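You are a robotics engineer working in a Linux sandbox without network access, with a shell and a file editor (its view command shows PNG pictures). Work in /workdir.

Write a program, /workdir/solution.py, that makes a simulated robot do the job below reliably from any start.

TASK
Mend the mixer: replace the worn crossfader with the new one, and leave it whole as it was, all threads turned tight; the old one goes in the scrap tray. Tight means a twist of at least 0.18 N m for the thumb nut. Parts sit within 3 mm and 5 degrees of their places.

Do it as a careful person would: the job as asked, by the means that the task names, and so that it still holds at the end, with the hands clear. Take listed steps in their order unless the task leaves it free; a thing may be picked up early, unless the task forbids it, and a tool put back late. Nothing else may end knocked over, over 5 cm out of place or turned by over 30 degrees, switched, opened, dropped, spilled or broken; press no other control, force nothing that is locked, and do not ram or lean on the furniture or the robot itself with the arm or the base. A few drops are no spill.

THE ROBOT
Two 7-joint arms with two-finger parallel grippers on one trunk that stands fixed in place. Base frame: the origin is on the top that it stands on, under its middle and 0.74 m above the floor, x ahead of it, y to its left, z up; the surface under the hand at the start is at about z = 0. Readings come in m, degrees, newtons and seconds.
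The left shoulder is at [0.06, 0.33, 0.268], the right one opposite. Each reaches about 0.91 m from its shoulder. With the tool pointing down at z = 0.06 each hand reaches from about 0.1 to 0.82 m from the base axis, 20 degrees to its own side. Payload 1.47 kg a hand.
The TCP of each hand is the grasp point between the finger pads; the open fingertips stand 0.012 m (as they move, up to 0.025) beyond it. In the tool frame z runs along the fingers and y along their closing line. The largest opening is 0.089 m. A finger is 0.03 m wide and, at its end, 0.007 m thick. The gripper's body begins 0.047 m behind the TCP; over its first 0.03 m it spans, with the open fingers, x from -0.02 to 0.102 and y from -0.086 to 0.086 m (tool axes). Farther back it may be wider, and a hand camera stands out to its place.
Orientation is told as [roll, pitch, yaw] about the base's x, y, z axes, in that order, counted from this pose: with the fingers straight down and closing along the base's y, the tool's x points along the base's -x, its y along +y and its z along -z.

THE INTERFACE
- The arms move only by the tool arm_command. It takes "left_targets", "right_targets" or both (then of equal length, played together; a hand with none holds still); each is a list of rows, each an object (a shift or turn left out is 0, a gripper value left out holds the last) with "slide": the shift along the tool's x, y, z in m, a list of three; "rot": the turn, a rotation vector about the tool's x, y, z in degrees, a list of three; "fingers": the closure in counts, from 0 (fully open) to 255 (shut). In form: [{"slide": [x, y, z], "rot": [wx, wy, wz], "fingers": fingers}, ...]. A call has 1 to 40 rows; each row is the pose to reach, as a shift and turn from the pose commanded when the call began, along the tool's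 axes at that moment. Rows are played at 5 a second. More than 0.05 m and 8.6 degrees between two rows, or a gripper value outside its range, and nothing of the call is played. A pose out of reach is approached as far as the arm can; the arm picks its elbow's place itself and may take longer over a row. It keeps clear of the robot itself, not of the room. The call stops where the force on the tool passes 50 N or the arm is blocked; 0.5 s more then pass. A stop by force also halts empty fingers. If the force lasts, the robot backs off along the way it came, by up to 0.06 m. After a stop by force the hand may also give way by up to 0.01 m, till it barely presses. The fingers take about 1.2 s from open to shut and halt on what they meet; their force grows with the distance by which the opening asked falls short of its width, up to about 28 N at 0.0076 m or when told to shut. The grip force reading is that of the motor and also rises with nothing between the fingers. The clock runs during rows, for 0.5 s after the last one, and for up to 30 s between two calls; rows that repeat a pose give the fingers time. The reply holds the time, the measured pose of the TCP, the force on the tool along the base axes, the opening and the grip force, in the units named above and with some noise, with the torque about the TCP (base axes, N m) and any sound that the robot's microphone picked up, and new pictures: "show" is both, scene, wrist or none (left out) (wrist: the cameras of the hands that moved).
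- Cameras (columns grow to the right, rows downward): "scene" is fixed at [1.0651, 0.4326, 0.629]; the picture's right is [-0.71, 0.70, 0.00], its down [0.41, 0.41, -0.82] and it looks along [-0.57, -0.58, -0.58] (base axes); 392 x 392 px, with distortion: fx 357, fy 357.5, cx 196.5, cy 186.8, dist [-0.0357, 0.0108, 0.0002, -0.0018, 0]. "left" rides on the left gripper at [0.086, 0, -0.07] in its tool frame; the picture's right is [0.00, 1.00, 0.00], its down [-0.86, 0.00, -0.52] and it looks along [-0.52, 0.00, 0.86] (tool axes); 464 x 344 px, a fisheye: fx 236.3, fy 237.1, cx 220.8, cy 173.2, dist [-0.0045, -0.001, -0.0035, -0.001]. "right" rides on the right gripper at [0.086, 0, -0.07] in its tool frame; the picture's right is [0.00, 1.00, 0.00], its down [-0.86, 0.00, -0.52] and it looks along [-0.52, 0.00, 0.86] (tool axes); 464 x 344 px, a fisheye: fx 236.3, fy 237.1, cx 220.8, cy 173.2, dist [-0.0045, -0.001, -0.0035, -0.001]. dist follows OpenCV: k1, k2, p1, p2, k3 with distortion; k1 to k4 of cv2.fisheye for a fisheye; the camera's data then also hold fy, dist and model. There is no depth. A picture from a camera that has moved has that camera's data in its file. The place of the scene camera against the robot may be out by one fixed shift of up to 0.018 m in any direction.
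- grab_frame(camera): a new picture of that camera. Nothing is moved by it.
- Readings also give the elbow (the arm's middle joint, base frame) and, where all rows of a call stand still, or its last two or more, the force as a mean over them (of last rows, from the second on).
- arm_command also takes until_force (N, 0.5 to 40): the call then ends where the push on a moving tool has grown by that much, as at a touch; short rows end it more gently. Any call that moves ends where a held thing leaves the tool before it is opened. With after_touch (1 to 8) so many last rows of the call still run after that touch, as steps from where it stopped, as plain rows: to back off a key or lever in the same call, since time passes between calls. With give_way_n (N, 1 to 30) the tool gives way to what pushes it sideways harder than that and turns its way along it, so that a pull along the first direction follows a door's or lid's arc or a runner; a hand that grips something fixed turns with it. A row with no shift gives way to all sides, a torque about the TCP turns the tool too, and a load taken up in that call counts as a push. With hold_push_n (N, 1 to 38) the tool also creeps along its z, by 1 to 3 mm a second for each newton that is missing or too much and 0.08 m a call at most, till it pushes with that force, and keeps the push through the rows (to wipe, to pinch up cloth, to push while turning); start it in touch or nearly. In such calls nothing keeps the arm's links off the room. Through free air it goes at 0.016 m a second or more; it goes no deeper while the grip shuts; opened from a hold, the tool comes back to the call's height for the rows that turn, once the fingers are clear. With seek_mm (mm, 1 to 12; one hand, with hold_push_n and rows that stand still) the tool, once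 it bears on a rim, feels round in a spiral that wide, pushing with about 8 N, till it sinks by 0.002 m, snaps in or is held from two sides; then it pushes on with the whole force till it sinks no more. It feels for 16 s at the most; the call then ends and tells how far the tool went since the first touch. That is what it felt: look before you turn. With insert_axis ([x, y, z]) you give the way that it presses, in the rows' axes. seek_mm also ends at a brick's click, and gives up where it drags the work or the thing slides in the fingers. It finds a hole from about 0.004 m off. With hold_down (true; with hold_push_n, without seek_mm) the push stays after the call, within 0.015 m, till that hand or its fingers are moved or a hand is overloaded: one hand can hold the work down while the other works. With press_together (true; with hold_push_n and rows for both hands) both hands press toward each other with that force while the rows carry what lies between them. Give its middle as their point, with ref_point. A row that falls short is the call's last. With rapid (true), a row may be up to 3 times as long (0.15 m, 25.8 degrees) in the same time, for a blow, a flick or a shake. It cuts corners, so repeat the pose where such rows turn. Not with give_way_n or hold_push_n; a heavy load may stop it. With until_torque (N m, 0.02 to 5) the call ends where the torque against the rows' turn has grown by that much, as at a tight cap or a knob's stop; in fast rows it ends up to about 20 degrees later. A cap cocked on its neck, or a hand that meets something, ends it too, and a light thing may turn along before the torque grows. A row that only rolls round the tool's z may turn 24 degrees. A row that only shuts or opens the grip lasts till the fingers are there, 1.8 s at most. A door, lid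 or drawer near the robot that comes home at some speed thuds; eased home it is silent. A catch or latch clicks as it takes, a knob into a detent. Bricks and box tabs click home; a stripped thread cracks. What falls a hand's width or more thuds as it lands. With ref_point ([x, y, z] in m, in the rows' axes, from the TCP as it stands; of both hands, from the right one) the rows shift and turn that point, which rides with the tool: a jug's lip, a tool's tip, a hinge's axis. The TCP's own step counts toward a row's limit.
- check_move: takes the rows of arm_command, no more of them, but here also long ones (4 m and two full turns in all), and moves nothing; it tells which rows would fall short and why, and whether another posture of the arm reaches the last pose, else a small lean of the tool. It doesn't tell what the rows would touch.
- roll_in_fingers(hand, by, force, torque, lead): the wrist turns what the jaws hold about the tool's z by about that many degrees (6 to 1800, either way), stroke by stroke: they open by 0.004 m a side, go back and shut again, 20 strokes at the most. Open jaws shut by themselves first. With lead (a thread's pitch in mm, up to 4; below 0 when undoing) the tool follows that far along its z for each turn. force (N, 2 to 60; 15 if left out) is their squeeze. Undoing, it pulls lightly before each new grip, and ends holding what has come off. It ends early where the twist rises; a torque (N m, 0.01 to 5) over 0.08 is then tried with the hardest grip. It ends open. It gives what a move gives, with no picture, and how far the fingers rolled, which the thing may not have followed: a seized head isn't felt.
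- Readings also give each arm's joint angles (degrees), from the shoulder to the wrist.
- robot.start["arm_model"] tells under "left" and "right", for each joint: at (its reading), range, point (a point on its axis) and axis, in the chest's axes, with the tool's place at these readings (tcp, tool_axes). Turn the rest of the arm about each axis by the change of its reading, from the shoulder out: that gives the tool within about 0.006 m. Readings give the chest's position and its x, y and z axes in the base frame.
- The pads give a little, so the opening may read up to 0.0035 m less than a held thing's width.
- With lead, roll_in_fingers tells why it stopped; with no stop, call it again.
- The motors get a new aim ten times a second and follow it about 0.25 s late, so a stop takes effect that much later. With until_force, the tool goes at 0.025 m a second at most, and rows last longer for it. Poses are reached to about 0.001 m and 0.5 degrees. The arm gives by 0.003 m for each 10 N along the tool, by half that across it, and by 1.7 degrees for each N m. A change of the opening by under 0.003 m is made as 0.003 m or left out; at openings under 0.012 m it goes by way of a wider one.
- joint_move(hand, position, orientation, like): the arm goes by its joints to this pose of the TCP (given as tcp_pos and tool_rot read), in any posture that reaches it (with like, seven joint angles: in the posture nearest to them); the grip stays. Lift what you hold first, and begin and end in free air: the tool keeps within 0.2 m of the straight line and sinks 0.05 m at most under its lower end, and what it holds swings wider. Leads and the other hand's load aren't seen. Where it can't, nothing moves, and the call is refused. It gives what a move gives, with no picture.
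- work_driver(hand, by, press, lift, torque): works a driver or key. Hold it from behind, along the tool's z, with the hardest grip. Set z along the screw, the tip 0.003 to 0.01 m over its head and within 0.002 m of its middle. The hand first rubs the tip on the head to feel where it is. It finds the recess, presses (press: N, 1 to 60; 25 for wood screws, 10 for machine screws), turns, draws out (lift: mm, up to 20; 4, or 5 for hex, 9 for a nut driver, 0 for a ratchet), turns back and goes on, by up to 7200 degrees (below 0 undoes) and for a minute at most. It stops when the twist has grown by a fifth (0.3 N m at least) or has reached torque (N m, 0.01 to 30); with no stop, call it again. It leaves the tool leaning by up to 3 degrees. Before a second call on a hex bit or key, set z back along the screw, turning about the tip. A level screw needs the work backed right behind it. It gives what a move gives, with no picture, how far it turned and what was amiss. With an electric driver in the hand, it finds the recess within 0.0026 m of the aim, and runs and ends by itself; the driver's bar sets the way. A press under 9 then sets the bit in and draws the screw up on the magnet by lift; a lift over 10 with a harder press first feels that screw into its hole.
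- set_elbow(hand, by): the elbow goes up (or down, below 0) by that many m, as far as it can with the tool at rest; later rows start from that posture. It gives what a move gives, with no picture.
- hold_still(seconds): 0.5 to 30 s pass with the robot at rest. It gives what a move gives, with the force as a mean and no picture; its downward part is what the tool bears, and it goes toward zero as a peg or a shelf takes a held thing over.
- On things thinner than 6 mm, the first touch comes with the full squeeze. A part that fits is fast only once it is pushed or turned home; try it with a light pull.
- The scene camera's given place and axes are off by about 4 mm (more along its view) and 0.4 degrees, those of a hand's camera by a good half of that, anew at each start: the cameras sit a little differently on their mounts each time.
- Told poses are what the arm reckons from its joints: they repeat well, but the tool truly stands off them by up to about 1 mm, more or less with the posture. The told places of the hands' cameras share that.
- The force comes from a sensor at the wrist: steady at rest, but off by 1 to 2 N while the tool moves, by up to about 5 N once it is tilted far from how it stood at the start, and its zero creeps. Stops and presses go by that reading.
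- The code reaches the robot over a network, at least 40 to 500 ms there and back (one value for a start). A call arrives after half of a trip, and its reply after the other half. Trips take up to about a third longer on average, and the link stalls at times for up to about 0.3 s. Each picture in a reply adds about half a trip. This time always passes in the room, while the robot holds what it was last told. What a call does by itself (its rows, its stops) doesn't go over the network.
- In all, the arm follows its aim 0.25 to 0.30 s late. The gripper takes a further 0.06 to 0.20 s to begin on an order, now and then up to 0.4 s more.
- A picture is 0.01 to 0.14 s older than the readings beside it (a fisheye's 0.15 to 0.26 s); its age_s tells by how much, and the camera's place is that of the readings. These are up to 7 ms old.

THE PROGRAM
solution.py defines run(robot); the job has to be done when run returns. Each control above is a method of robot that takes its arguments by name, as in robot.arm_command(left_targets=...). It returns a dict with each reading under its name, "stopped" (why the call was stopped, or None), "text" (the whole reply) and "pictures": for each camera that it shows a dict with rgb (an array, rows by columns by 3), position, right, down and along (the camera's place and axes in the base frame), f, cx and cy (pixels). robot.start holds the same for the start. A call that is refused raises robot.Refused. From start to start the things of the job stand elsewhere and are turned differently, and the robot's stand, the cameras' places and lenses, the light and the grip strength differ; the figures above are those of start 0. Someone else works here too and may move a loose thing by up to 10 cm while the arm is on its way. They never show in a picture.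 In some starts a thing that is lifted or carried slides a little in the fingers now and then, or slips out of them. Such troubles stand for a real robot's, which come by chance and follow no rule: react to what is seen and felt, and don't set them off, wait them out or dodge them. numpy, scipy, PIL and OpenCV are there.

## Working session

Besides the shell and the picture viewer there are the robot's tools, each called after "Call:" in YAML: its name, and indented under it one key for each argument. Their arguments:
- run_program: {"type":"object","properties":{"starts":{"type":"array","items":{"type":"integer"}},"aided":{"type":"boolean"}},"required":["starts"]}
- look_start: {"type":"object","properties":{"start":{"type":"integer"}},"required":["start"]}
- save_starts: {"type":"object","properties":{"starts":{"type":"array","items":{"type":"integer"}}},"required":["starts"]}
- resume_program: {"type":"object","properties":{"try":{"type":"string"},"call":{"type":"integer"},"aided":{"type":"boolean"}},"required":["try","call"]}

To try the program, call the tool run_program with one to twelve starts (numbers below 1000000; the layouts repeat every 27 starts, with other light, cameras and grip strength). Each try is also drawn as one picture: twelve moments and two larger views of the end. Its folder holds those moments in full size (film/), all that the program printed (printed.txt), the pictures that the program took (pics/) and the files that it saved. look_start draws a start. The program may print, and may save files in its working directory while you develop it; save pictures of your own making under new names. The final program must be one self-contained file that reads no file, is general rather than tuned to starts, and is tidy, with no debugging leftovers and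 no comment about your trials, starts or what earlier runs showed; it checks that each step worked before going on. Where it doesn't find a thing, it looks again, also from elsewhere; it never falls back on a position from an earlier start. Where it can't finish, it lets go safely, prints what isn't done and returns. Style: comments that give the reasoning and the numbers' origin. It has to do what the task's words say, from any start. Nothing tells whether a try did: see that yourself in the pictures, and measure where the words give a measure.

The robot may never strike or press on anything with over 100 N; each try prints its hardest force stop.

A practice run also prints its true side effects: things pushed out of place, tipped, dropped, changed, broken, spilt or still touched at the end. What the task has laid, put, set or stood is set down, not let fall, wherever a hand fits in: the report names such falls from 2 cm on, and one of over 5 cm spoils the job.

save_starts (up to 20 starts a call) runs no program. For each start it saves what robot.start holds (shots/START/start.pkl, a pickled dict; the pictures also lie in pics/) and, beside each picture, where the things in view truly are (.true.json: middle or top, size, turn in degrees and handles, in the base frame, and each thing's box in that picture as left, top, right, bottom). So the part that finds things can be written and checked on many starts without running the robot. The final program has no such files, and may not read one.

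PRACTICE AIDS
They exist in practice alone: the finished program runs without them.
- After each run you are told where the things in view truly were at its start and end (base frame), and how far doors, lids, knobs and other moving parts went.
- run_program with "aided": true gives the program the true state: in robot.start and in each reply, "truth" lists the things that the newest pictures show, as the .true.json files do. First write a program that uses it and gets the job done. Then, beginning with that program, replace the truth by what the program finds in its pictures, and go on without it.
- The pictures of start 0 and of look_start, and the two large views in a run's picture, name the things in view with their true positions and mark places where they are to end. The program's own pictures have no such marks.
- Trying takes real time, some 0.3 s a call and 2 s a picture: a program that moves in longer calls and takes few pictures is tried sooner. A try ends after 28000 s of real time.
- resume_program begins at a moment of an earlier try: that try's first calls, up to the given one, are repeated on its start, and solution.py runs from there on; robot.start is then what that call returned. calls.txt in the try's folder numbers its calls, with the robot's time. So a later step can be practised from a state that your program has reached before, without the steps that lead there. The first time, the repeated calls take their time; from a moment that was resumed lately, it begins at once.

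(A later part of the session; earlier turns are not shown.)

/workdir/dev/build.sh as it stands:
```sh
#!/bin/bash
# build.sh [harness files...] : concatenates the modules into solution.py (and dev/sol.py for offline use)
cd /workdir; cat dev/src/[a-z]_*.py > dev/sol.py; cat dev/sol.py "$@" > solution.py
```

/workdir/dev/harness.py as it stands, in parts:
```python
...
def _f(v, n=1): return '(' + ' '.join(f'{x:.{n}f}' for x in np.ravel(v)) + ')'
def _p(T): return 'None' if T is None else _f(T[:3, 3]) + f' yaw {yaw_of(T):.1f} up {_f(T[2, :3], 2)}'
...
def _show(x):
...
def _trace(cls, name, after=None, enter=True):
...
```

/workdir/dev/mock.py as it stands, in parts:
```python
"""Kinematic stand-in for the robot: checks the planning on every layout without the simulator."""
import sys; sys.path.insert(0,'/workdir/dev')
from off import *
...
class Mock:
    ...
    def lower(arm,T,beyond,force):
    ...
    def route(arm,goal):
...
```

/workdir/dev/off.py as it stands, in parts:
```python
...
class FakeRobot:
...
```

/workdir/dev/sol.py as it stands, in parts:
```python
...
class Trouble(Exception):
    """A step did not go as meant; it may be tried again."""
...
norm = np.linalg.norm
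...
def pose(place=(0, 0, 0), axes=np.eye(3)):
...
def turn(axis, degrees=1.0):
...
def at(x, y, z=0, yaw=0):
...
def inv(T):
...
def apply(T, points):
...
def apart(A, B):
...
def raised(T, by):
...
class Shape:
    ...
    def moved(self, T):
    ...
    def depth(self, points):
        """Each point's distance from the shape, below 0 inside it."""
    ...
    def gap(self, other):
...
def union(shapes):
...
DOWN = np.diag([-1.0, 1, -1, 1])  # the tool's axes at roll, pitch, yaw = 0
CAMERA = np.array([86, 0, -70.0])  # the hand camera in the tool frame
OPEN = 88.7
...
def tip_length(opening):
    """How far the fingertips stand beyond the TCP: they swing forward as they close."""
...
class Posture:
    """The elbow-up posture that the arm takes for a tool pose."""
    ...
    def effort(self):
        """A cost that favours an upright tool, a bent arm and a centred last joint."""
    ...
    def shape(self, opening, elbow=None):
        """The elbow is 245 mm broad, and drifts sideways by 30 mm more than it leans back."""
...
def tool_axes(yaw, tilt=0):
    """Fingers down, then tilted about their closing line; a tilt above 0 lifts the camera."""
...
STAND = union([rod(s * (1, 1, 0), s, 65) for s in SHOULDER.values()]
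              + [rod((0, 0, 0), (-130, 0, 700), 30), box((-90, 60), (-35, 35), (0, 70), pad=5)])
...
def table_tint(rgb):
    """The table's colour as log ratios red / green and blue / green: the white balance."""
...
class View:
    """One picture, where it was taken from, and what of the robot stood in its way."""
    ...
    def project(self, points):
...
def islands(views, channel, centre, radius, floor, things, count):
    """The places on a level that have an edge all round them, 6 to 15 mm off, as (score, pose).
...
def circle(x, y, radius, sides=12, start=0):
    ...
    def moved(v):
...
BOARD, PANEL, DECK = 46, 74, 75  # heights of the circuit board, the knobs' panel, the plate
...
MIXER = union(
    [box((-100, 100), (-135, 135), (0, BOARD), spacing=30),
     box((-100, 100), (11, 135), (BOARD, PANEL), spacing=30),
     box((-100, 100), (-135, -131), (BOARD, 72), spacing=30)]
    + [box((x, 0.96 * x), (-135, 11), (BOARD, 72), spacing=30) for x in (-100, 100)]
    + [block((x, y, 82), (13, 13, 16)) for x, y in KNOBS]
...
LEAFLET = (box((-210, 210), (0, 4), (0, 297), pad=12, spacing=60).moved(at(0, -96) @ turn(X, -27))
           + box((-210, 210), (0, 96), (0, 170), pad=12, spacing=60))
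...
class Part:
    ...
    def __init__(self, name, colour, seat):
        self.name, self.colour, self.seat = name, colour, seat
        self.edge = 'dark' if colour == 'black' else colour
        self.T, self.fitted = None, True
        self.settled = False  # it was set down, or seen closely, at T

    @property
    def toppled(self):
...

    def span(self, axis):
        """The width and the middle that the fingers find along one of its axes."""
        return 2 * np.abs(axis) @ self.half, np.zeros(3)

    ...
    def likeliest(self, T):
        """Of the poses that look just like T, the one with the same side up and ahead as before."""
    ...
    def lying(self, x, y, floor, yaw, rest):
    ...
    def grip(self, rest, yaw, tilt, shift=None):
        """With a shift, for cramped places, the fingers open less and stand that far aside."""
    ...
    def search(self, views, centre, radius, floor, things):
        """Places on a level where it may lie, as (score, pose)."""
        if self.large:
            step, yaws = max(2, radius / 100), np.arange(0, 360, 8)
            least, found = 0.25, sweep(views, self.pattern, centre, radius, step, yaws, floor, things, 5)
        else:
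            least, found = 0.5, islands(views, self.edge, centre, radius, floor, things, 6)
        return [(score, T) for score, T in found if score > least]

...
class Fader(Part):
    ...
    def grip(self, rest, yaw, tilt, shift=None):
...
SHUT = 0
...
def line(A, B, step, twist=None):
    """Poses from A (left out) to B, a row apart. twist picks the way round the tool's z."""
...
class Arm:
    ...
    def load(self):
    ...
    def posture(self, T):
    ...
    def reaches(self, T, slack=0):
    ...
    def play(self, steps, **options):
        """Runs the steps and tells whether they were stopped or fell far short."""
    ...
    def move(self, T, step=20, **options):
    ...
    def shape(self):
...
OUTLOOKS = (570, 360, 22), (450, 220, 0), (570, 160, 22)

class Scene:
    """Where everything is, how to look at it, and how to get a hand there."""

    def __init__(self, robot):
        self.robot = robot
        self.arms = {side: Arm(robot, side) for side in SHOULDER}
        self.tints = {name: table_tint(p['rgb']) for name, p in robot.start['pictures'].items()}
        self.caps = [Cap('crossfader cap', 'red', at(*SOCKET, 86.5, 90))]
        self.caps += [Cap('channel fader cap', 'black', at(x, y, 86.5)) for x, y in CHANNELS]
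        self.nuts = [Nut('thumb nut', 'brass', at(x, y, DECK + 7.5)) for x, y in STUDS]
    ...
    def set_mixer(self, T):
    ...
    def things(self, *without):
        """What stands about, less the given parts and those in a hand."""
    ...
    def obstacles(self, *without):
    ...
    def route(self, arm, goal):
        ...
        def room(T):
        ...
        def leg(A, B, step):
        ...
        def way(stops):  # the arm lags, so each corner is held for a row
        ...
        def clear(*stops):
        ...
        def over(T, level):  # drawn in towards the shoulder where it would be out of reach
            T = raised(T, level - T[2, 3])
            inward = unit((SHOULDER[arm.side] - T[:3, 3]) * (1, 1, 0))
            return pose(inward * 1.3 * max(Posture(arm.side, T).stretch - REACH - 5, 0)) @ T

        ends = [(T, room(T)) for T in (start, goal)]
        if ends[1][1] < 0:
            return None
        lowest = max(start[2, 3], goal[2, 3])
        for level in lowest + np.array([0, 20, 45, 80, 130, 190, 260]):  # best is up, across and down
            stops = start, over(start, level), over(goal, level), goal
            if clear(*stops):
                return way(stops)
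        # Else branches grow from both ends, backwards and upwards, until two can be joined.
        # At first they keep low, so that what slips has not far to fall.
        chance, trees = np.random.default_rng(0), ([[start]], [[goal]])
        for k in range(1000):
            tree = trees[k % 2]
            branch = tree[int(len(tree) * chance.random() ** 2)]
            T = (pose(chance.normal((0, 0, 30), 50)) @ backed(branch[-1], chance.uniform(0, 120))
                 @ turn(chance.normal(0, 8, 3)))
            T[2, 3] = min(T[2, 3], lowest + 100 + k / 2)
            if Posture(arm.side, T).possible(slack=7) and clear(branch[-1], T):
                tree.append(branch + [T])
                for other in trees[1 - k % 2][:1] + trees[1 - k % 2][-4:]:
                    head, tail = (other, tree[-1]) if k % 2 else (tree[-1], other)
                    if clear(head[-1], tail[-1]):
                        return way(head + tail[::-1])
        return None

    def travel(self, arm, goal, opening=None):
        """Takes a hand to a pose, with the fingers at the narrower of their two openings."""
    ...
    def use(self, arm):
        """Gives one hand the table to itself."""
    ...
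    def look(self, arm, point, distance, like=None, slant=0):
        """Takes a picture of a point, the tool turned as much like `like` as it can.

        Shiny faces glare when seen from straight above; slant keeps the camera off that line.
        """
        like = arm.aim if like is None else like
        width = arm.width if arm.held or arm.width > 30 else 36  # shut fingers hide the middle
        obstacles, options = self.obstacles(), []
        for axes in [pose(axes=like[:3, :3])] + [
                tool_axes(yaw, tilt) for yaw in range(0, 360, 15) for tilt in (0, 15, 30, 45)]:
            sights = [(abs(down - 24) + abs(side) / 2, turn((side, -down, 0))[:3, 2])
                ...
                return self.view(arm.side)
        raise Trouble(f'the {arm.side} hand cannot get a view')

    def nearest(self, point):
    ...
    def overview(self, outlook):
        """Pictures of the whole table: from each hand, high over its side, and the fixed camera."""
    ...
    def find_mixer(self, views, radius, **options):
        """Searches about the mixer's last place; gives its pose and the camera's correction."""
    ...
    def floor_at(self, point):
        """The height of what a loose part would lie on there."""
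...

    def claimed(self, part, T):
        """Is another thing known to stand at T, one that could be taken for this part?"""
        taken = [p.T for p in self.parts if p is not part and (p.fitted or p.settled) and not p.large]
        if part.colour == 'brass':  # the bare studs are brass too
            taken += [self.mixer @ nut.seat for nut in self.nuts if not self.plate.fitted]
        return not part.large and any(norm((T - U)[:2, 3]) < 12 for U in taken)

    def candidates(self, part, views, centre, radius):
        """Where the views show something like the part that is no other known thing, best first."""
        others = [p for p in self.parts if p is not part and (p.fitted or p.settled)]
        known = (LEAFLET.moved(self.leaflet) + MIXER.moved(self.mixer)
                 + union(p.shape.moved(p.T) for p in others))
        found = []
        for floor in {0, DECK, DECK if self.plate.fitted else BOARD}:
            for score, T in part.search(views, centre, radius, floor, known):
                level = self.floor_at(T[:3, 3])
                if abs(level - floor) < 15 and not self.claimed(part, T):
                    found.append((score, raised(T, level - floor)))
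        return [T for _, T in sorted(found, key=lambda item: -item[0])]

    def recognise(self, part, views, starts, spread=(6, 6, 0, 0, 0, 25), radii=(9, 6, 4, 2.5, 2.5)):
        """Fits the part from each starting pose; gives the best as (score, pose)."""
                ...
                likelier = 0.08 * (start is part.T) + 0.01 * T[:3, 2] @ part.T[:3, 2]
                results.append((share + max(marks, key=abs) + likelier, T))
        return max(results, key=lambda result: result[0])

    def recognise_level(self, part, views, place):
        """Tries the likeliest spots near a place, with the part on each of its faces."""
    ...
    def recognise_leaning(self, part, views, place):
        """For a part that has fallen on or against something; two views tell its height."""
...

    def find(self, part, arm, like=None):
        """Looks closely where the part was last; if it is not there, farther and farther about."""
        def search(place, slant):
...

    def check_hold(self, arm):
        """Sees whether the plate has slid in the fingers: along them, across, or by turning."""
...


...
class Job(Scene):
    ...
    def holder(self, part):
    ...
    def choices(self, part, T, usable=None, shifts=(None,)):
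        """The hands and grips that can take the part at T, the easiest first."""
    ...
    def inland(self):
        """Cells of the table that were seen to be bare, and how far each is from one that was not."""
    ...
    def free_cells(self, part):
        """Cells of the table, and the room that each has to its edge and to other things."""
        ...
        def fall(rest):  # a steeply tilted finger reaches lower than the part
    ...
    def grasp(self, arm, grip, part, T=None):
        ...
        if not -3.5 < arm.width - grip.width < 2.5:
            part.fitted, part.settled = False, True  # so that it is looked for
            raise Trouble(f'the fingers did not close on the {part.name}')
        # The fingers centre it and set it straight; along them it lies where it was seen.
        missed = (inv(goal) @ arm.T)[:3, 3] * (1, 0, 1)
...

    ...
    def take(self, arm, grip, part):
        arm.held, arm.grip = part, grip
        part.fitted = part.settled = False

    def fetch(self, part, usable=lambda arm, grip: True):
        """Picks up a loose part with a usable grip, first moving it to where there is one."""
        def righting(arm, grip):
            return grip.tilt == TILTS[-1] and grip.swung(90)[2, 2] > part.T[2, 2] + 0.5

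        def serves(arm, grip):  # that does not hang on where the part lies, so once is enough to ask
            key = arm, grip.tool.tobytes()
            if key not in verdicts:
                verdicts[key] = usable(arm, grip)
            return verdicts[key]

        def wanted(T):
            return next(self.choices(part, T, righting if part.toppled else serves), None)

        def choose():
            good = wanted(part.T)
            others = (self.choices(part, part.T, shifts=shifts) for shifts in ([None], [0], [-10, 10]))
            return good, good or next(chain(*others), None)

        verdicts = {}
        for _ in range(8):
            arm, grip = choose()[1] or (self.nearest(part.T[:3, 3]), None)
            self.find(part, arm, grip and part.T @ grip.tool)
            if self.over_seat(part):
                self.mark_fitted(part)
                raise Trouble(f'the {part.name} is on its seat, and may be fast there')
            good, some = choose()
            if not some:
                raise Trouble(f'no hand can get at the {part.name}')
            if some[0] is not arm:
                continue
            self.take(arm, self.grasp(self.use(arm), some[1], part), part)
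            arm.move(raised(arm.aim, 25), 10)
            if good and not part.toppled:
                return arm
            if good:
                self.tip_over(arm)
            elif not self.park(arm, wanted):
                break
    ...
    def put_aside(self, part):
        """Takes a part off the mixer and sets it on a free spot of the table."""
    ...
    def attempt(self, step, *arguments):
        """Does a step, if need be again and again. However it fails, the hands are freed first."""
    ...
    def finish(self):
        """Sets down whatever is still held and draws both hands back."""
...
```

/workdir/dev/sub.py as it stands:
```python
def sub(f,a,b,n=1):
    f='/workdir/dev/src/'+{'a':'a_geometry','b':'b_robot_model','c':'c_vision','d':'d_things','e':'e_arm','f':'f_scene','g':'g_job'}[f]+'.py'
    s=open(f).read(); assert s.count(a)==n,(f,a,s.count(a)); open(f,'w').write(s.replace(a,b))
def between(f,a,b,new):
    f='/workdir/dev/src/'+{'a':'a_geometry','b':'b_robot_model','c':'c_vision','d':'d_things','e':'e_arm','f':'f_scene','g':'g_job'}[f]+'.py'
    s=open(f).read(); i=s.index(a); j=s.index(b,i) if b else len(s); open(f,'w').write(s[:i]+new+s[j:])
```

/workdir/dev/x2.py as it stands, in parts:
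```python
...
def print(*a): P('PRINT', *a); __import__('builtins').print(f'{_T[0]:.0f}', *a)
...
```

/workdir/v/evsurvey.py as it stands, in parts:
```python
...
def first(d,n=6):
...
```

```bash
cd /workdir && cat > /tmp/e.py <<'EOF'
import sys; sys.path.insert(0,'/workdir/dev')
from sub import *
# ---- low carrying
sub('f', '''        lowest = max(start[2, 3], goal[2, 3])
        for level in lowest + np.array([0, 20, 45, 80, 130, 190, 260]):  # best is up, across and down
''', '''        heights = np.array([start[2, 3], goal[2, 3]])
        if arm.held and np.ptp(heights) > 40:  # it keeps low while it can: what slips then stays near
            before, after = np.maximum(heights, heights.min() + 15)
            for T in leg(start, goal, 20)[::1 if before > after else -1]:
                stops = (start, over(start, before), over(T, before),
                         over(T, after), over(goal, after), goal)
                if clear(*stops):
                    return way(stops)
        for level in heights.max() + np.array([0, 20, 45, 80, 130, 190, 260]):  # up, across and down
''')
sub('f', '''        # At first they keep low, so that what slips has not far to fall.
''', '')
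sub('f', '''        # Else branches grow from both ends, backwards and upwards, until two can be joined.
''', '''        # Else branches grow from both ends, backwards and ever higher, until two can be joined.
''')
sub('f', "min(T[2, 3], lowest + 100 + k / 2)", "min(T[2, 3], heights.max() + 100 + k / 2)")

# ---- search
between('f', "    def claimed(self, part, T):", "    def recognise(self", '''    def claimed(self, part, T):
        """Is the room for a small part at T taken by something else, that may look like it?"""
        seated = self.plate.fitted and norm((T - self.mixer @ part.seat)[:2, 3]) < 6
        return not (part.large or seated) and self.things(part).depth(T[None, :3, 3])[0] < 3

    def candidates(self, part, views, centre, radius):
        """Where the views show something like the part that is no other known thing, best first."""
        others = [p for p in self.parts if p is not part and (p.fitted or p.settled)]
        known = (LEAFLET.moved(self.leaflet) + MIXER.moved(self.mixer)
                 + union(p.shape.moved(p.T) for p in others))
        found = []
        for floor in {0, DECK, DECK if self.plate.fitted else BOARD}:
            for score, T in part.search(views, centre, radius, floor, known):
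                T = raised(T, self.floor_at(T[:3, 3]) - floor)
                if abs(T[2, 3] - floor) < 15 and not self.claimed(part, raised(T, 8)):
                    found.append((score - part.doubt(T), T))
        return [T for _, T in sorted(found, key=lambda item: -item[0])]

''')
sub('f', "results.append((share + max(marks, key=abs) + likelier, T))", "results.append((share + max(marks, key=abs) + likelier - part.doubt(T), T))")
between('f', "    def find(self, part, arm, like=None):", "    def check_hold", '''    def inspect(self, part, arm, place, like, slant):
        """Looks closely at a place; gives the part's best fit there as (score, pose)."""
        distance = part.distance
        if self.failures > 1:  # from another side and height, with other shadows
            like, distance = tool_axes(70 * self.failures), distance + 25 * ((self.failures - 1) % 3)
        views = [self.look(self.use(arm), place, distance, like, slant)]
        score, T = self.recognise(part, views, [part.T] * part.settled)
        if score < part.sure:
            score, T = self.recognise_level(part, views, place)
            if score > 0.4 or part.large:  # one view tells neither its height nor which way round
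                place = T[:3, 3] if score > 0.4 else place
                aside = 100 if arm.posture(arm.aim).spin > 0 else -100
                views.append(self.look(arm, place, distance, turn(Z, aside) @ arm.aim, slant))
                score, T = self.recognise_level(part, views, place)
        if score < part.sure and part.large:
            better, leaning = self.recognise_leaning(part, views, place)
            score, T = (better, leaning) if better > score + 0.15 else (score, T)
        return score, T

    def find(self, part, arm, like=None):
        """Looks where the part was last, then farther and farther about, until a sight convinces."""
        def sights():
            yield self.inspect(part, arm, last, like, 21)
            yield from suspects([self.look(arm, last, 330, like, 21)], last, 250)
            for outlook in range(len(OUTLOOKS)):
                yield from suspects(self.overview(outlook), (450, 0), 600)

        def suspects(views, centre, radius):
            places = [T[:3, 3] + 10 * Z for T in self.candidates(part, views, centre, radius)]
            for place in [p for p in places if all(norm(p - q) > 20 for q in inspected)][:3]:
                inspected.append(place)
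                with suppress(OutOfSight):
                    yield self.inspect(part, self.nearest(place), place, like, 28)

        last, inspected, best, found = part.T[:3, 3], [], part.enough, None
        for score, T in sights():
            if score > best:  # false sights reach 0.75, but hardly just where it was left
                best, found = score, T
                if score > 0.8 or (part.settled and apart(T, part.T) < 15 and not part.doubt(T)):
                    break
        if found is None:
            raise Trouble(f'the {part.name} is not to be found')
        part.T, part.settled = part.likeliest(found), True

''')
sub('f', "raise Trouble(f'the {arm.side} hand cannot get a view')", "raise OutOfSight(f'the {arm.side} hand cannot get a view')")
sub('f', '''class Scene:
''', '''class OutOfSight(Trouble):
    """A hand cannot bring its camera near enough."""


class Scene:
''')
sub('d', '''        self.settled = False  # it was set down, or seen closely, at T
''', '''        self.settled = False  # it was set down, or seen closely, at T
        self.misses = []  # poses where it was seen but, since it was last held, could not be got
''')
sub('d', '''    def span(self, axis):
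        """The width and the middle''', '''    def doubt(self, T):
        return 0.1 * sum(apart(T, U) < 15 for U in self.misses)

    def span(self, axis):
        """The width and the middle''')
sub('d', "islands(views, self.edge, centre, radius, floor, things, 6)", "islands(views, self.edge, centre, radius, floor, things, 12)")
sub('g', '''            part.fitted, part.settled = False, True  # so that it is looked for
''', '''            part.fitted, part.settled = False, True  # so that it is looked for
            part.misses.append(T)
''')
sub('g', '''        part.fitted = part.settled = False

''', '''        part.fitted = part.settled = False
        part.misses.clear()

    def dragging(self, part):
        """How to get a part to where a grip fits: (hand, its pose on the part, the shift), or None."""
        obstacles, (cells, room), options = self.obstacles(part), self.free_cells(part), []
        top = np.r_[part.T[:2, 3], part.shape.moved(part.T).top()]
        for arm, yaw, lean, roll in product(self.arms.values(), range(0, 360, 15),
                                            (0, 15, 30, 45, 60), (0, 90, 270)):
            axes = turn(Z, yaw) @ turn(Y, lean) @ turn(Z, roll) @ DOWN
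            edge = np.sign(axes[2, :2].round(3)) * (15, 7)  # the tips touch with their lowest edge
            T = pose(top) @ axes @ pose((*edge, -tip_length(0)))
            if arm.reaches(T) and arm.reaches(raised(T, 25), slack=7):
                options.append((arm.posture(T).effort(), arm, T))
        touches = [(arm, T) for _, arm, T in sorted(options, key=lambda option: option[0])
                   if all(arm.posture(raised(T, z)).shape(0).gap(obstacles) > 2 for z in (0, 25))]
        ends = [pose((*shift, 0)) @ part.T for far in (20, 45, 70) for shift in circle(0, 0, far, 16)]
        for end in sorted(ends, key=lambda T: -min(room[KDTree(cells).query(T[:3, 3])[1]], 50)):
            shifts = [T @ inv(part.T) for T in line(part.T, end, 8)]
            if (self.floor_at(end[:3, 3]) == self.floor_at(top)
                    and all(part.shape.moved(raised(S @ part.T, 3)).gap(obstacles) > -1 for S in shifts)
                    and next(self.choices(part, end), None)):
                for arm, T in touches:
                    if all(arm.reaches(S @ T) and arm.posture(S @ T).shape(0).gap(obstacles) > 2
                           for S in shifts):
                        return arm, T, shifts[-1]
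        return None

    def drag(self, part):
        """Draws a part out of a tight spot under shut fingertips, which hold better than the table."""
        plan = self.dragging(part)
        part.misses.append(part.T)
        if plan is None:
            raise Trouble(f'no hand can get at the {part.name}')
        arm, T, shift = plan
        self.travel(self.use(arm), raised(T, 25), SHUT)
        if arm.lower(T, 7, 3) is None:
            raise Trouble(f'the {part.name} is not under the fingers')
        arm.move(raised(arm.aim, -1.5))
        arm.move(shift @ arm.aim, 5, until_force=12)
        arm.move(raised(arm.aim, 25), 10)
        part.T = shift @ part.T

''')
sub('g', '''            if not some:
                raise Trouble(f'no hand can get at the {part.name}')
            if some[0] is not arm:
                continue
''', '''            if not some:
                self.drag(part)
            if not some or some[0] is not arm:
                continue
''')
EOF
python3 /tmp/e.py && dev/build.sh && awk 'length>105 {print FILENAME": "FNR": "$0}' dev/src/*.py; cat runs/045_start234/pics/159_left.json; cat dev/mock.py | cut -c1-220 | head -70; cat dev/layouts.py | cut -c1-200 | head -20
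```

```text
{"position": [0.5705, 0.2545, 0.2123], "right": [-0.1739, -0.9848, 0.0029], "down": [-0.8423, 0.1502, 0.5176], "along": [-0.5101, 0.0877, -0.8556], "f": 236.3, "cx": 220.8, "cy": 173.2, "fy": 237.1, "dist": [-0.0045, -0.001, -0.0035, -0.001], "model": "fisheye", "age_s": 0.183}"""Kinematic stand-in for the robot: checks the planning on every layout without the simulator."""
import sys; sys.path.insert(0,'/workdir/dev')
from off import *
import sol, traceback
class Mock:
    class Refused(Exception): pass
    def __init__(s,n):
        s.start,s.views=start_views(n); s.start=dict(s.start); s.r=dict(s.start); s.T={h:tool(s.start,h) for h in SHOULDER}; s.t=0; s.job=None; s.tz=0; s.calls=0
    def reply(s,h,stopped=None,**kw):
        T=s.T[h]; P=Posture(h,T); r=s.r
        r.update({h+'_tcp_pos':T[:3,3]/1000,h+'_tool_rot':Rotation.from_matrix((T@DOWN)[:3,:3]).as_euler('xyz',degrees=True),h+'_elbow':P.elbow/1000,h+'_joint angles':[0]*6+[P.spin*(1 if h=='left' else -1)]})
        s.calls+=1; return {**r,'stopped':stopped,**kw}
    def joint_move(s,hand,**k): return s.reply(hand)
    def set_elbow(s,hand,by): return s.reply(hand)
    def arm_command(s,left_targets=None,right_targets=None,**o):
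        h='left' if left_targets else 'right'; rows=left_targets or right_targets; assert len(rows)<=40
        T0=prev=s.T[h]; s.t+=.8
        for r in rows:
            T=T0@pose(np.multiply(r['slide'],1000))@turn(r['rot']); w=rotvec(inv(prev)@T)
            assert apart(T,prev)<=50 and (norm(w)<=8.6 or (norm(w[:2])<.1 and norm(w)<=24)),(apart(T,prev),w)
            s.t+=max(.2,apart(T,prev)/25 if 'until_force' in o else 0); prev=T
            if 'fingers' in r: s.r[h+'_gripper_width']=max(OPEN*(1-r['fingers']/255),s.stop.get(h,0) if r['fingers']==255 else 0)/1000; s.t+=.6
        s.T[h]=prev; return s.reply(h,heard='snap' if 'hold_push_n' in o else None)
def trial(n,verbose=False):
    L=layout(n); rob=Mock(n); rob.stop={}; job=Job(rob); notes=[]; t0=time.time()
    def survey():
        job.leaflet=tpose(L['leaflet']); job.set_mixer(tpose(L['scratch mixer'])); job.tray=tpose(L['scrap tray'])
        job.block=sweep(rob.views,BLOCK_PATTERN,(500,0),600,6,np.arange(0,180,10),things=job.things())[0][1]
        t=L['new crossfader']; job.new.T=pose(np.multiply(t['centre'],1000)*(1,1,0)+Z*9)@turn(Z,t['yaw'])@turn(X,90)@pose(Z*-6); job.overviews=list(rob.views)
        
        for arm in job.arms.values(): arm.move(pose((max(arm.aim[0,3],480),np.clip(arm.aim[1,3],-420,420),380),arm.aim[:3,:3]),40)
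        job.overview(0); job.overview(1); job.overview(2); a=job.nearest(apply(job.mixer,(*SOCKET,0))); job.calibrate(a); job.calibrate(job.other(a)); job.overviews=list(rob.views)
    job.survey=survey; job.view=lambda *a:None
    job.find_mixer=lambda v,r,**k:(job.mixer,np.eye(4)); job.fit_mixer=lambda v,T,**k:(job.mixer,1,99,np.eye(4)); job.check_hold=lambda a:None
    job.recognise=lambda part,v,st,*a:(1,part.T); job.locate_tray=lambda arm:job.look(arm,job.tray[:3,3],250)
    g0=job.grasp
    def grasp(arm,grip,part,T=None):
        rob.stop[arm.side]=grip.width; notes.append(f'{arm.side[0].upper()}{grip.tilt or ""}'+('e' if grip.width==76 else 'x' if grip.width==40.5 else '')); return g0(arm,grip,part,T)
    job.grasp=grasp
    def lower(arm,T,beyond,force):
        if arm.held in job.nuts and T[2,3]>70: T=raised(T,4.8)
        arm.move(T,5,until_force=3); return 0
    Arm.lower=lower
    Arm.tug=lambda arm:state['on']; Arm.bear=lambda arm,f:None; Arm.draw=lambda arm,f:True; Arm.seek=lambda arm,f:setattr(arm,'heard','snap'); state={'on':False}; so=job.screw_on
    def screw_on(n): state['on']=True; so(n)
    job.screw_on=screw_on; ng=job.nut_grips
    def nut_grip(n):
        r=ng(n); a,g=r[0]; job.nut_tilt=g.tilt; lo,hi=job.stroke(a,g,n); notes.append(f"<{hi-lo}>"); return r
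    job.nut_grips=nut_grip
    tn=job.turn_nut
    def turn_nut(arm,grip,nut,a,b,*r,**k):
        y=tn(arm,grip,nut,a,b,*r,**k)
        if b<a and nut.undone<0: arm.torque=Z*.4
        else: arm.torque=Z*0
        return y
    job.turn_nut=turn_nut; h0=job.hold_down
    def hold(helper,T):
        rob.stop[helper.side]=0
        h0(helper,T)
        notes.append(f'h{angle(helper.aim[:3,2],-Z):.0f}s{helper.posture(T).stretch:.0f}(%d,%d)'%tuple(apply(inv(job.mixer)@T,(0,0,25))[:2].round()))
    pp=job.plan_pull
    def plan_pull(part):
        r=pp(part)
        if r[2] is None and part is not job.plate: notes.append('NOHELP')
        return r
    job.plan_pull=plan_pull
    job.hold_down=hold; ho=job.hand_over
    def hand(g,u): a=ho(g,u); notes.append('@%d,%d,%d'%tuple(a.held.T[:3,3])); return a
    job.hand_over=hand
    r0=job.route
import json,pickle,glob,numpy as np
def layout(i):
    T={}
    for j in range(i%27,110,27):
      for f in glob.glob(f'/workdir/shots/{j}/pics/*.true.json'):
        for t in json.load(open(f))['things']:
            T.setdefault(t['name'],t)
    return T
if __name__=='__main__':
  S={'L':np.array([.06,.33]),'R':np.array([.06,-.33])}
  for i in range(27):
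    T=layout(i); m=T['scratch mixer']
    a=np.radians(m['yaw']); R=np.array([[np.cos(a),-np.sin(a)],[np.sin(a),np.cos(a)]])
    out=[]
    for n,l in dict(nutA=(-.076,-.092),nutB=(.076,-.092),xf=(0,-.09),cA=(-.046,-.026),cB=(.046,-.026),hdl=(0,-.04)).items():
        p=R@l+m['centre'][:2]
        out.append(f"{n} "+'/'.join('%3d'%(np.linalg.norm(p-s)*1000) for s in S.values()))
    for n in ['new crossfader','packing block','scrap tray']:
        if n in T: out.append(n[:4]+' '+'/'.join('%3d'%(np.linalg.norm(np.array(T[n]['centre'][:2])-s)*1000) for s in S.values()))
    print('%2d'%i,'%4d'%m['yaw'],' | '.join(out))
```

```bash
cd /workdir && cat >> dev/off.py <<'EOF'
class Replay:
    """Views of a plain run, from its saved pictures."""
    def __init__(s,run):
        s.run=run; s.mount={'left':np.eye(4),'right':np.eye(4),'scene':np.eye(4)}
        s.tint={c:table_tint(s.pic(f'000_{c}')['rgb']) for c in s.mount}
    def pic(s,name):
        p=json.load(open(f'/workdir/runs/{s.run}/pics/{name}.json')); p['rgb']=cv2.imread(f'/workdir/runs/{s.run}/pics/{name}.png')[...,::-1].copy(); return p
    def view(s,name,width=36):
        c=name.split('_')[1]; v=View(s.pic(name),s.mount[c],s.tint[c],STAND)
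        if c!='scene':
            cam=pose(CAMERA,np.array([[0,1,0],[-.857,0,-.515],[-.515,0,.857]]).T)
            v.screen=STAND+Posture(c,v.T@inv(cam)).shape(width)
        return v
EOF
cat > /tmp/t.py <<'EOF'
import sys; sys.path.insert(0,'/workdir/dev')
from off import *
R=Replay('045_start234'); j=Job(FakeRobot()); j.set_mixer(at(575,179,0,80)); j.leaflet=at(275,33,0,90); j.tray=at(576,-173,0,-86); j.block=at(700,-190,0,90)
j.new.T=j.new.lying(522,-6,0,-113,j.new.rests[0])
T,m=j.find_mixer([R.view(f'0{k}_left') for k in (21,23,26)],120,mount=True); j.set_mixer(T); R.mount['left']=m; print(T[:3,3])
j.caps[0].fitted=False; j.caps[0].settled=True; j.caps[0].T=at(651,520,8.5,79)
p=j.caps[1]; p.fitted=False; p.T=at(560,420,8.5,0)
def ground(v,z,uv=None):
    P=np.array(list(product(range(100,900,3),range(-500,700,3),[z])),float); return P[norm(v.project(P)-(uv or (232,150)),axis=1).argmin()]
print('true cap about',ground(R.view('159_left'),9,(51,230)))
for n,r in (('157_left',250),('196_left',600)):
    v=R.view(n); c=ground(v,0) if r<600 else (450,0); print(n,c,[T[:3,3].round() for T in j.candidates(p,[v],c,r)])
for ns,z in ((['159_left'],80),(['159_left','163_left'],80),(['173_left'],80),(['173_left','177_left'],80),(['189_left'],80),(['189_left','193_left'],80),(['201_left'],8),(['201_left','204_left'],8)):
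    vs=[R.view(n) for n in ns]; c=ground(vs[0],z); s,T=j.recognise_level(p,vs,c); print(ns,c,round(s,2),None if T is None else (apply(inv(j.mixer),T[:3,3]).round(),T[2,:3].round()))
# 225
j=Job(FakeRobot()); j.set_mixer(at(648,122,0,87)); j.leaflet=at(273,18,0,90); j.tray=at(586,-167,0,84); j.block=at(700,-190,0,90)
R=Replay('045_start225'); j.overviews=[R.view(n,88) for n in ('000_left','000_right','000_scene','637_left','639_right','640_scene')]
j.new.fitted=True; j.worn.fitted=False; j.worn.T=at(585,-167,28,84); j.set_mixer(j.mixer)
for c,T in zip(j.caps,(at(670,470,8.5,104),at(650,529,8.5,87),at(795,238,8.5,132))): c.fitted=False; c.settled=True; c.T=T
p=j.caps[2]; t=time.process_time()
print('wide',[T[:3,3].round() for T in j.candidates(p,j.overviews[3:],(450,0),600)],time.process_time()-t)
print([next(j.choices(p,p.T,shifts=s),None) for s in ([None],[0],[-10,10])]); t=time.process_time()
a,T,S=j.dragging(p); print(a.side,T.round(2),S[:3,3].round(),time.process_time()-t)
EOF
python3 /tmp/t.py
```

```text
[575.08360193 180.59269194   0.        ]
true cap about [391. 556.   9.]
157_left [520. 445.   0.] [array([478., 207.,  75.]), array([478., 241.,  75.]), array([662., 523.,   0.])]
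196_left (450, 0) [array([390., 554.,   0.]), array([ 536., -256.,    0.]), array([ 624., -252.,    0.]), array([388., 566.,   0.]), array([ 636., -250.,    0.])]
['159_left'] [505. 259.  80.] 0.37 (array([ 10., 120.,  82.]), array([-0., -1., -0.]))
['159_left', '163_left'] [505. 259.  80.] 0.37 (array([ -1., 106.,  82.]), array([ 0., -1., -0.]))
['173_left'] [517. 184.  80.] 0.47 (array([ 3., 80., 86.]), array([-1.,  0.,  0.]))
['173_left', '177_left'] [517. 184.  80.] 0.43 (array([-41., 113.,  86.]), array([ 1., -0., -0.]))
['189_left'] [457. 145.  80.] 0.5 (array([ -1., 106.,  86.]), array([-1.,  0.,  0.]))
['189_left', '193_left'] [457. 145.  80.] 0.45 (array([-83., 121.,  82.]), array([-0.,  1.,  0.]))
['201_left'] [577. -44.   8.] 0 None
['201_left', '204_left'] [577. -44.   8.] 0.45 (array([-190.,    2.,    8.]), array([ 0.,  0., -1.]))
wide [array([700., 478.,   0.]), array([814., 254.,   0.]), array([582., 206.,  75.]), array([612., 204.,  75.]), array([688., 476.,   0.]), array([640., 202.,  75.]), array([574.,  86.,  75.]), array([634.,  84.,  75.]), array([ 586., -136.,    4.]), array([604.,  84.,  75.]), array([ 554., -104.,    4.]), array([ 600., -122.,    4.]), array([ 622., -228.,    4.])] 16.520396016
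[None, None, None]
left [[ 2.6000e-01  9.3000e-01  2.5000e-01  7.9533e+02]
 [ 9.7000e-01 -2.5000e-01 -7.0000e-02  2.3791e+02]
 [ 0.0000e+00  2.6000e-01 -9.7000e-01  4.2770e+01]
 [ 0.0000e+00  0.0000e+00  0.0000e+00  1.0000e+00]] [27. 65.  0.] 0.8634309349999967
```

```bash
cd /workdir && cat > /tmp/e.py <<'EOF'
import sys; sys.path.insert(0,'/workdir/dev')
from sub import *
between('g', "    def dragging(self, part):", "    def drag(self, part):", '''    def fingertips(self, point, obstacles):
        """The hands and tool poses that can touch a point from above, shut; the easiest first."""
        options = []
        for arm, yaw, lean, roll in product(self.arms.values(), range(0, 360, 15),
                                            (0, 15, 30, 45, 60), (0, 90, 270)):
            axes = turn(Z, yaw) @ turn(Y, lean) @ turn(Z, roll) @ DOWN
            edge = np.sign(axes[2, :2].round(3)) * (15, 7)  # the tips touch with their lowest edge
            T = pose(point) @ axes @ pose((*edge, -tip_length(0)))
            if all(arm.reaches(U) and arm.posture(U).shape(0).gap(obstacles) > 2
                   for U in (T, raised(T, 25))):
                options.append((arm.posture(T).effort(), arm, T))
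        return [(arm, T) for _, arm, T in sorted(options, key=lambda option: option[0])]

    def dragging(self, part):
        """How to get a part to where a grip fits: (hand, its pose on the part, the shift), or None."""
        obstacles, (cells, inland), ways = self.obstacles(part), self.inland, []
        top = np.r_[part.T[:2, 3], part.shape.moved(part.T).top()]
        for far, way in product((25, 50, 75), np.c_[circle(0, 0, 1, 16), np.zeros(16)]):
            shifts = [pose(by * way) for by in np.arange(far, 0, -8)]
            if (self.floor_at(top + (far + 15) * way) == self.floor_at(top) and all(
                    part.shape.moved(raised(S @ part.T, 3)).gap(obstacles) > -1 for S in shifts)):
                # It will not follow exactly, so the more grips and the more table there, the better.
                grips = len(list(islice(self.choices(part, shifts[0] @ part.T), 10)))
                table = min(inland[norm(cells - top - far * way, axis=1).argmin()], 50)
                ways += [(far / 25 - grips - table / 5, shifts)] * (grips > 0)
        for (_, shifts), (arm, T) in product(sorted(ways, key=lambda way: way[0]),
                                             self.fingertips(top, obstacles)):
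            if all(arm.reaches(S @ T) and arm.posture(S @ T).shape(0).gap(obstacles) > 2 for S in shifts):
                return arm, T, shifts[0]
        return None

''')
EOF
python3 /tmp/e.py && dev/build.sh && awk 'length>105 {print FILENAME": "FNR": "$0}' dev/src/*.py; python3 /tmp/t.py | tail -5
cat > dev/x8.py <<'EOF'


# ---- stress test: parts are let fall in awkward places, and have to be got back
_trace(Job, 'drag'); _trace(Job, 'inspect', lambda s, a, r: P('      inspected', f'{r[0]:.2f}', _p(r[1])))
_trace(Job, 'dragging', lambda s, a, r: P('      dragging', _show(r and list(r))), enter=False)
_trace(Job, 'candidates', lambda s, a, r: P('      candidates', a[3], *[_f(T[:3, 3], 0) for T in r[:5]]), enter=False)
def _stress(robot):
    job = Job(robot); rng = np.random.default_rng(int(abs(robot.start['left_tcp_pos'][0]) * 1e4))
    def target():
        while True:
            if rng.random() < 0.15:
                return apply(job.tray, (*rng.uniform((-70, -50), (70, 50)), 70))
            p = rng.uniform((-150, -170), (150, 60))
            q = apply(job.mixer, (*p, 112))
            if q[0] < 745: return q
    def step(part, state):
        if not state:
            arm = job.holder(part) or job.fetch(part)
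            for _ in range(30):
                T = pose(target() - part.T[:3, 3]) @ arm.aim
                if arm.reaches(T) and job.route(arm, T): break
            job.travel(arm, T); state.append(1)
            P('INJECT drop', part.name, _p(part.T), 'on mixer', _f(apply(inv(job.mixer), part.T[:3, 3]), 0))
            arm.play([min(arm.grip.width + 12, OPEN)]); arm.play([arm.aim] * 2); arm.play([SHUT])
        job.put_aside(part)
    try:
        job.attempt(job.survey)
        red, black, nut = job.caps[0], job.caps[1 + rng.integers(2)], job.nuts[rng.integers(2)]
        for part in (red, black, nut): job.attempt(job.put_aside, part)
        lost, out = [], []
        for part in (black, red, nut, black, nut, black, red, black):
            if part in lost: continue
            t = _T[0]
            try: job.attempt(step, part, []); out.append(f'{part.colour}:ok{job.failures}/{_T[0] - t:.0f}s'); P('RESULT ok', part.name)
            except GiveUp as e: lost.append(part); out.append(f'{part.colour}:FAIL@{_T[0]:.0f}'); P('RESULT FAIL', part.name, e)
        __import__('builtins').print(*out)
    finally:
        job.finish()
_run = _stress
def print(*a): P('PRINT', *a)
EOF
dev/build.sh dev/harness.py dev/x2.py dev/x8.py; cp -r dev/src dev/bak/src046; (OMP_NUM_THREADS=1 timeout 550 python3 dev/mock.py 0 9 10 25 2>&1 | cut -c1-400)
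```

```text
dev/src/g_job.py: 233:             if all(arm.reaches(S @ T) and arm.posture(S @ T).shape(0).gap(obstacles) > 2 for S in shifts):
[None, None, None]
left [[ 5.0000e-01  8.4000e-01  2.2000e-01  7.9530e+02]
 [ 8.7000e-01 -4.8000e-01 -1.3000e-01  2.3783e+02]
 [ 0.0000e+00  2.6000e-01 -9.7000e-01  4.2770e+01]
 [ 0.0000e+00  0.0000e+00  0.0000e+00  1.0000e+00]] [-29.  69.   0.] 2.116004777999997
9 ok 1054s cpu 43 | h20s548(-28,25) L8|h35s483(-85,55) L|^480 h20s544(0,55) L|<120> L16|<270> L|L|h20s566(-28,25) L8 ^480|R8e ^480 L8 @529,280,90|L|<120> L16|<270> L|L|L|L8
0 ok 903s cpu 45 | h20s550(0,25) L|^480 h35s472(0,55) L|h35s472(0,55) L|<270> L|<270> L|L|h20s550(0,25) L Re @460,-209,89|Re L @460,-209,90|L|<270> L|<270> L|L|L|L
10 ok 1075s cpu 47 | ^480 h20s535(28,25) R|R|^480 h35s483(28,55) R|<270> R|<120> R24|R|^480 h20s517(28,25) R ^510|R8e Le R @530,280,240|R|<270> R|<120> R24|R|R|R
25 ok 1171s cpu 54 | h35s241(-28,55) L|^556 h50s223(-40,-120) R|^488 ^480 h65s205(85,25) L|<270> L|<150> R-8|L|h20s400(28,25) ^484 R|L-32x L-8e ^480 R @389,209,89|L|<270> L|<150> R-8|L|R|L
```

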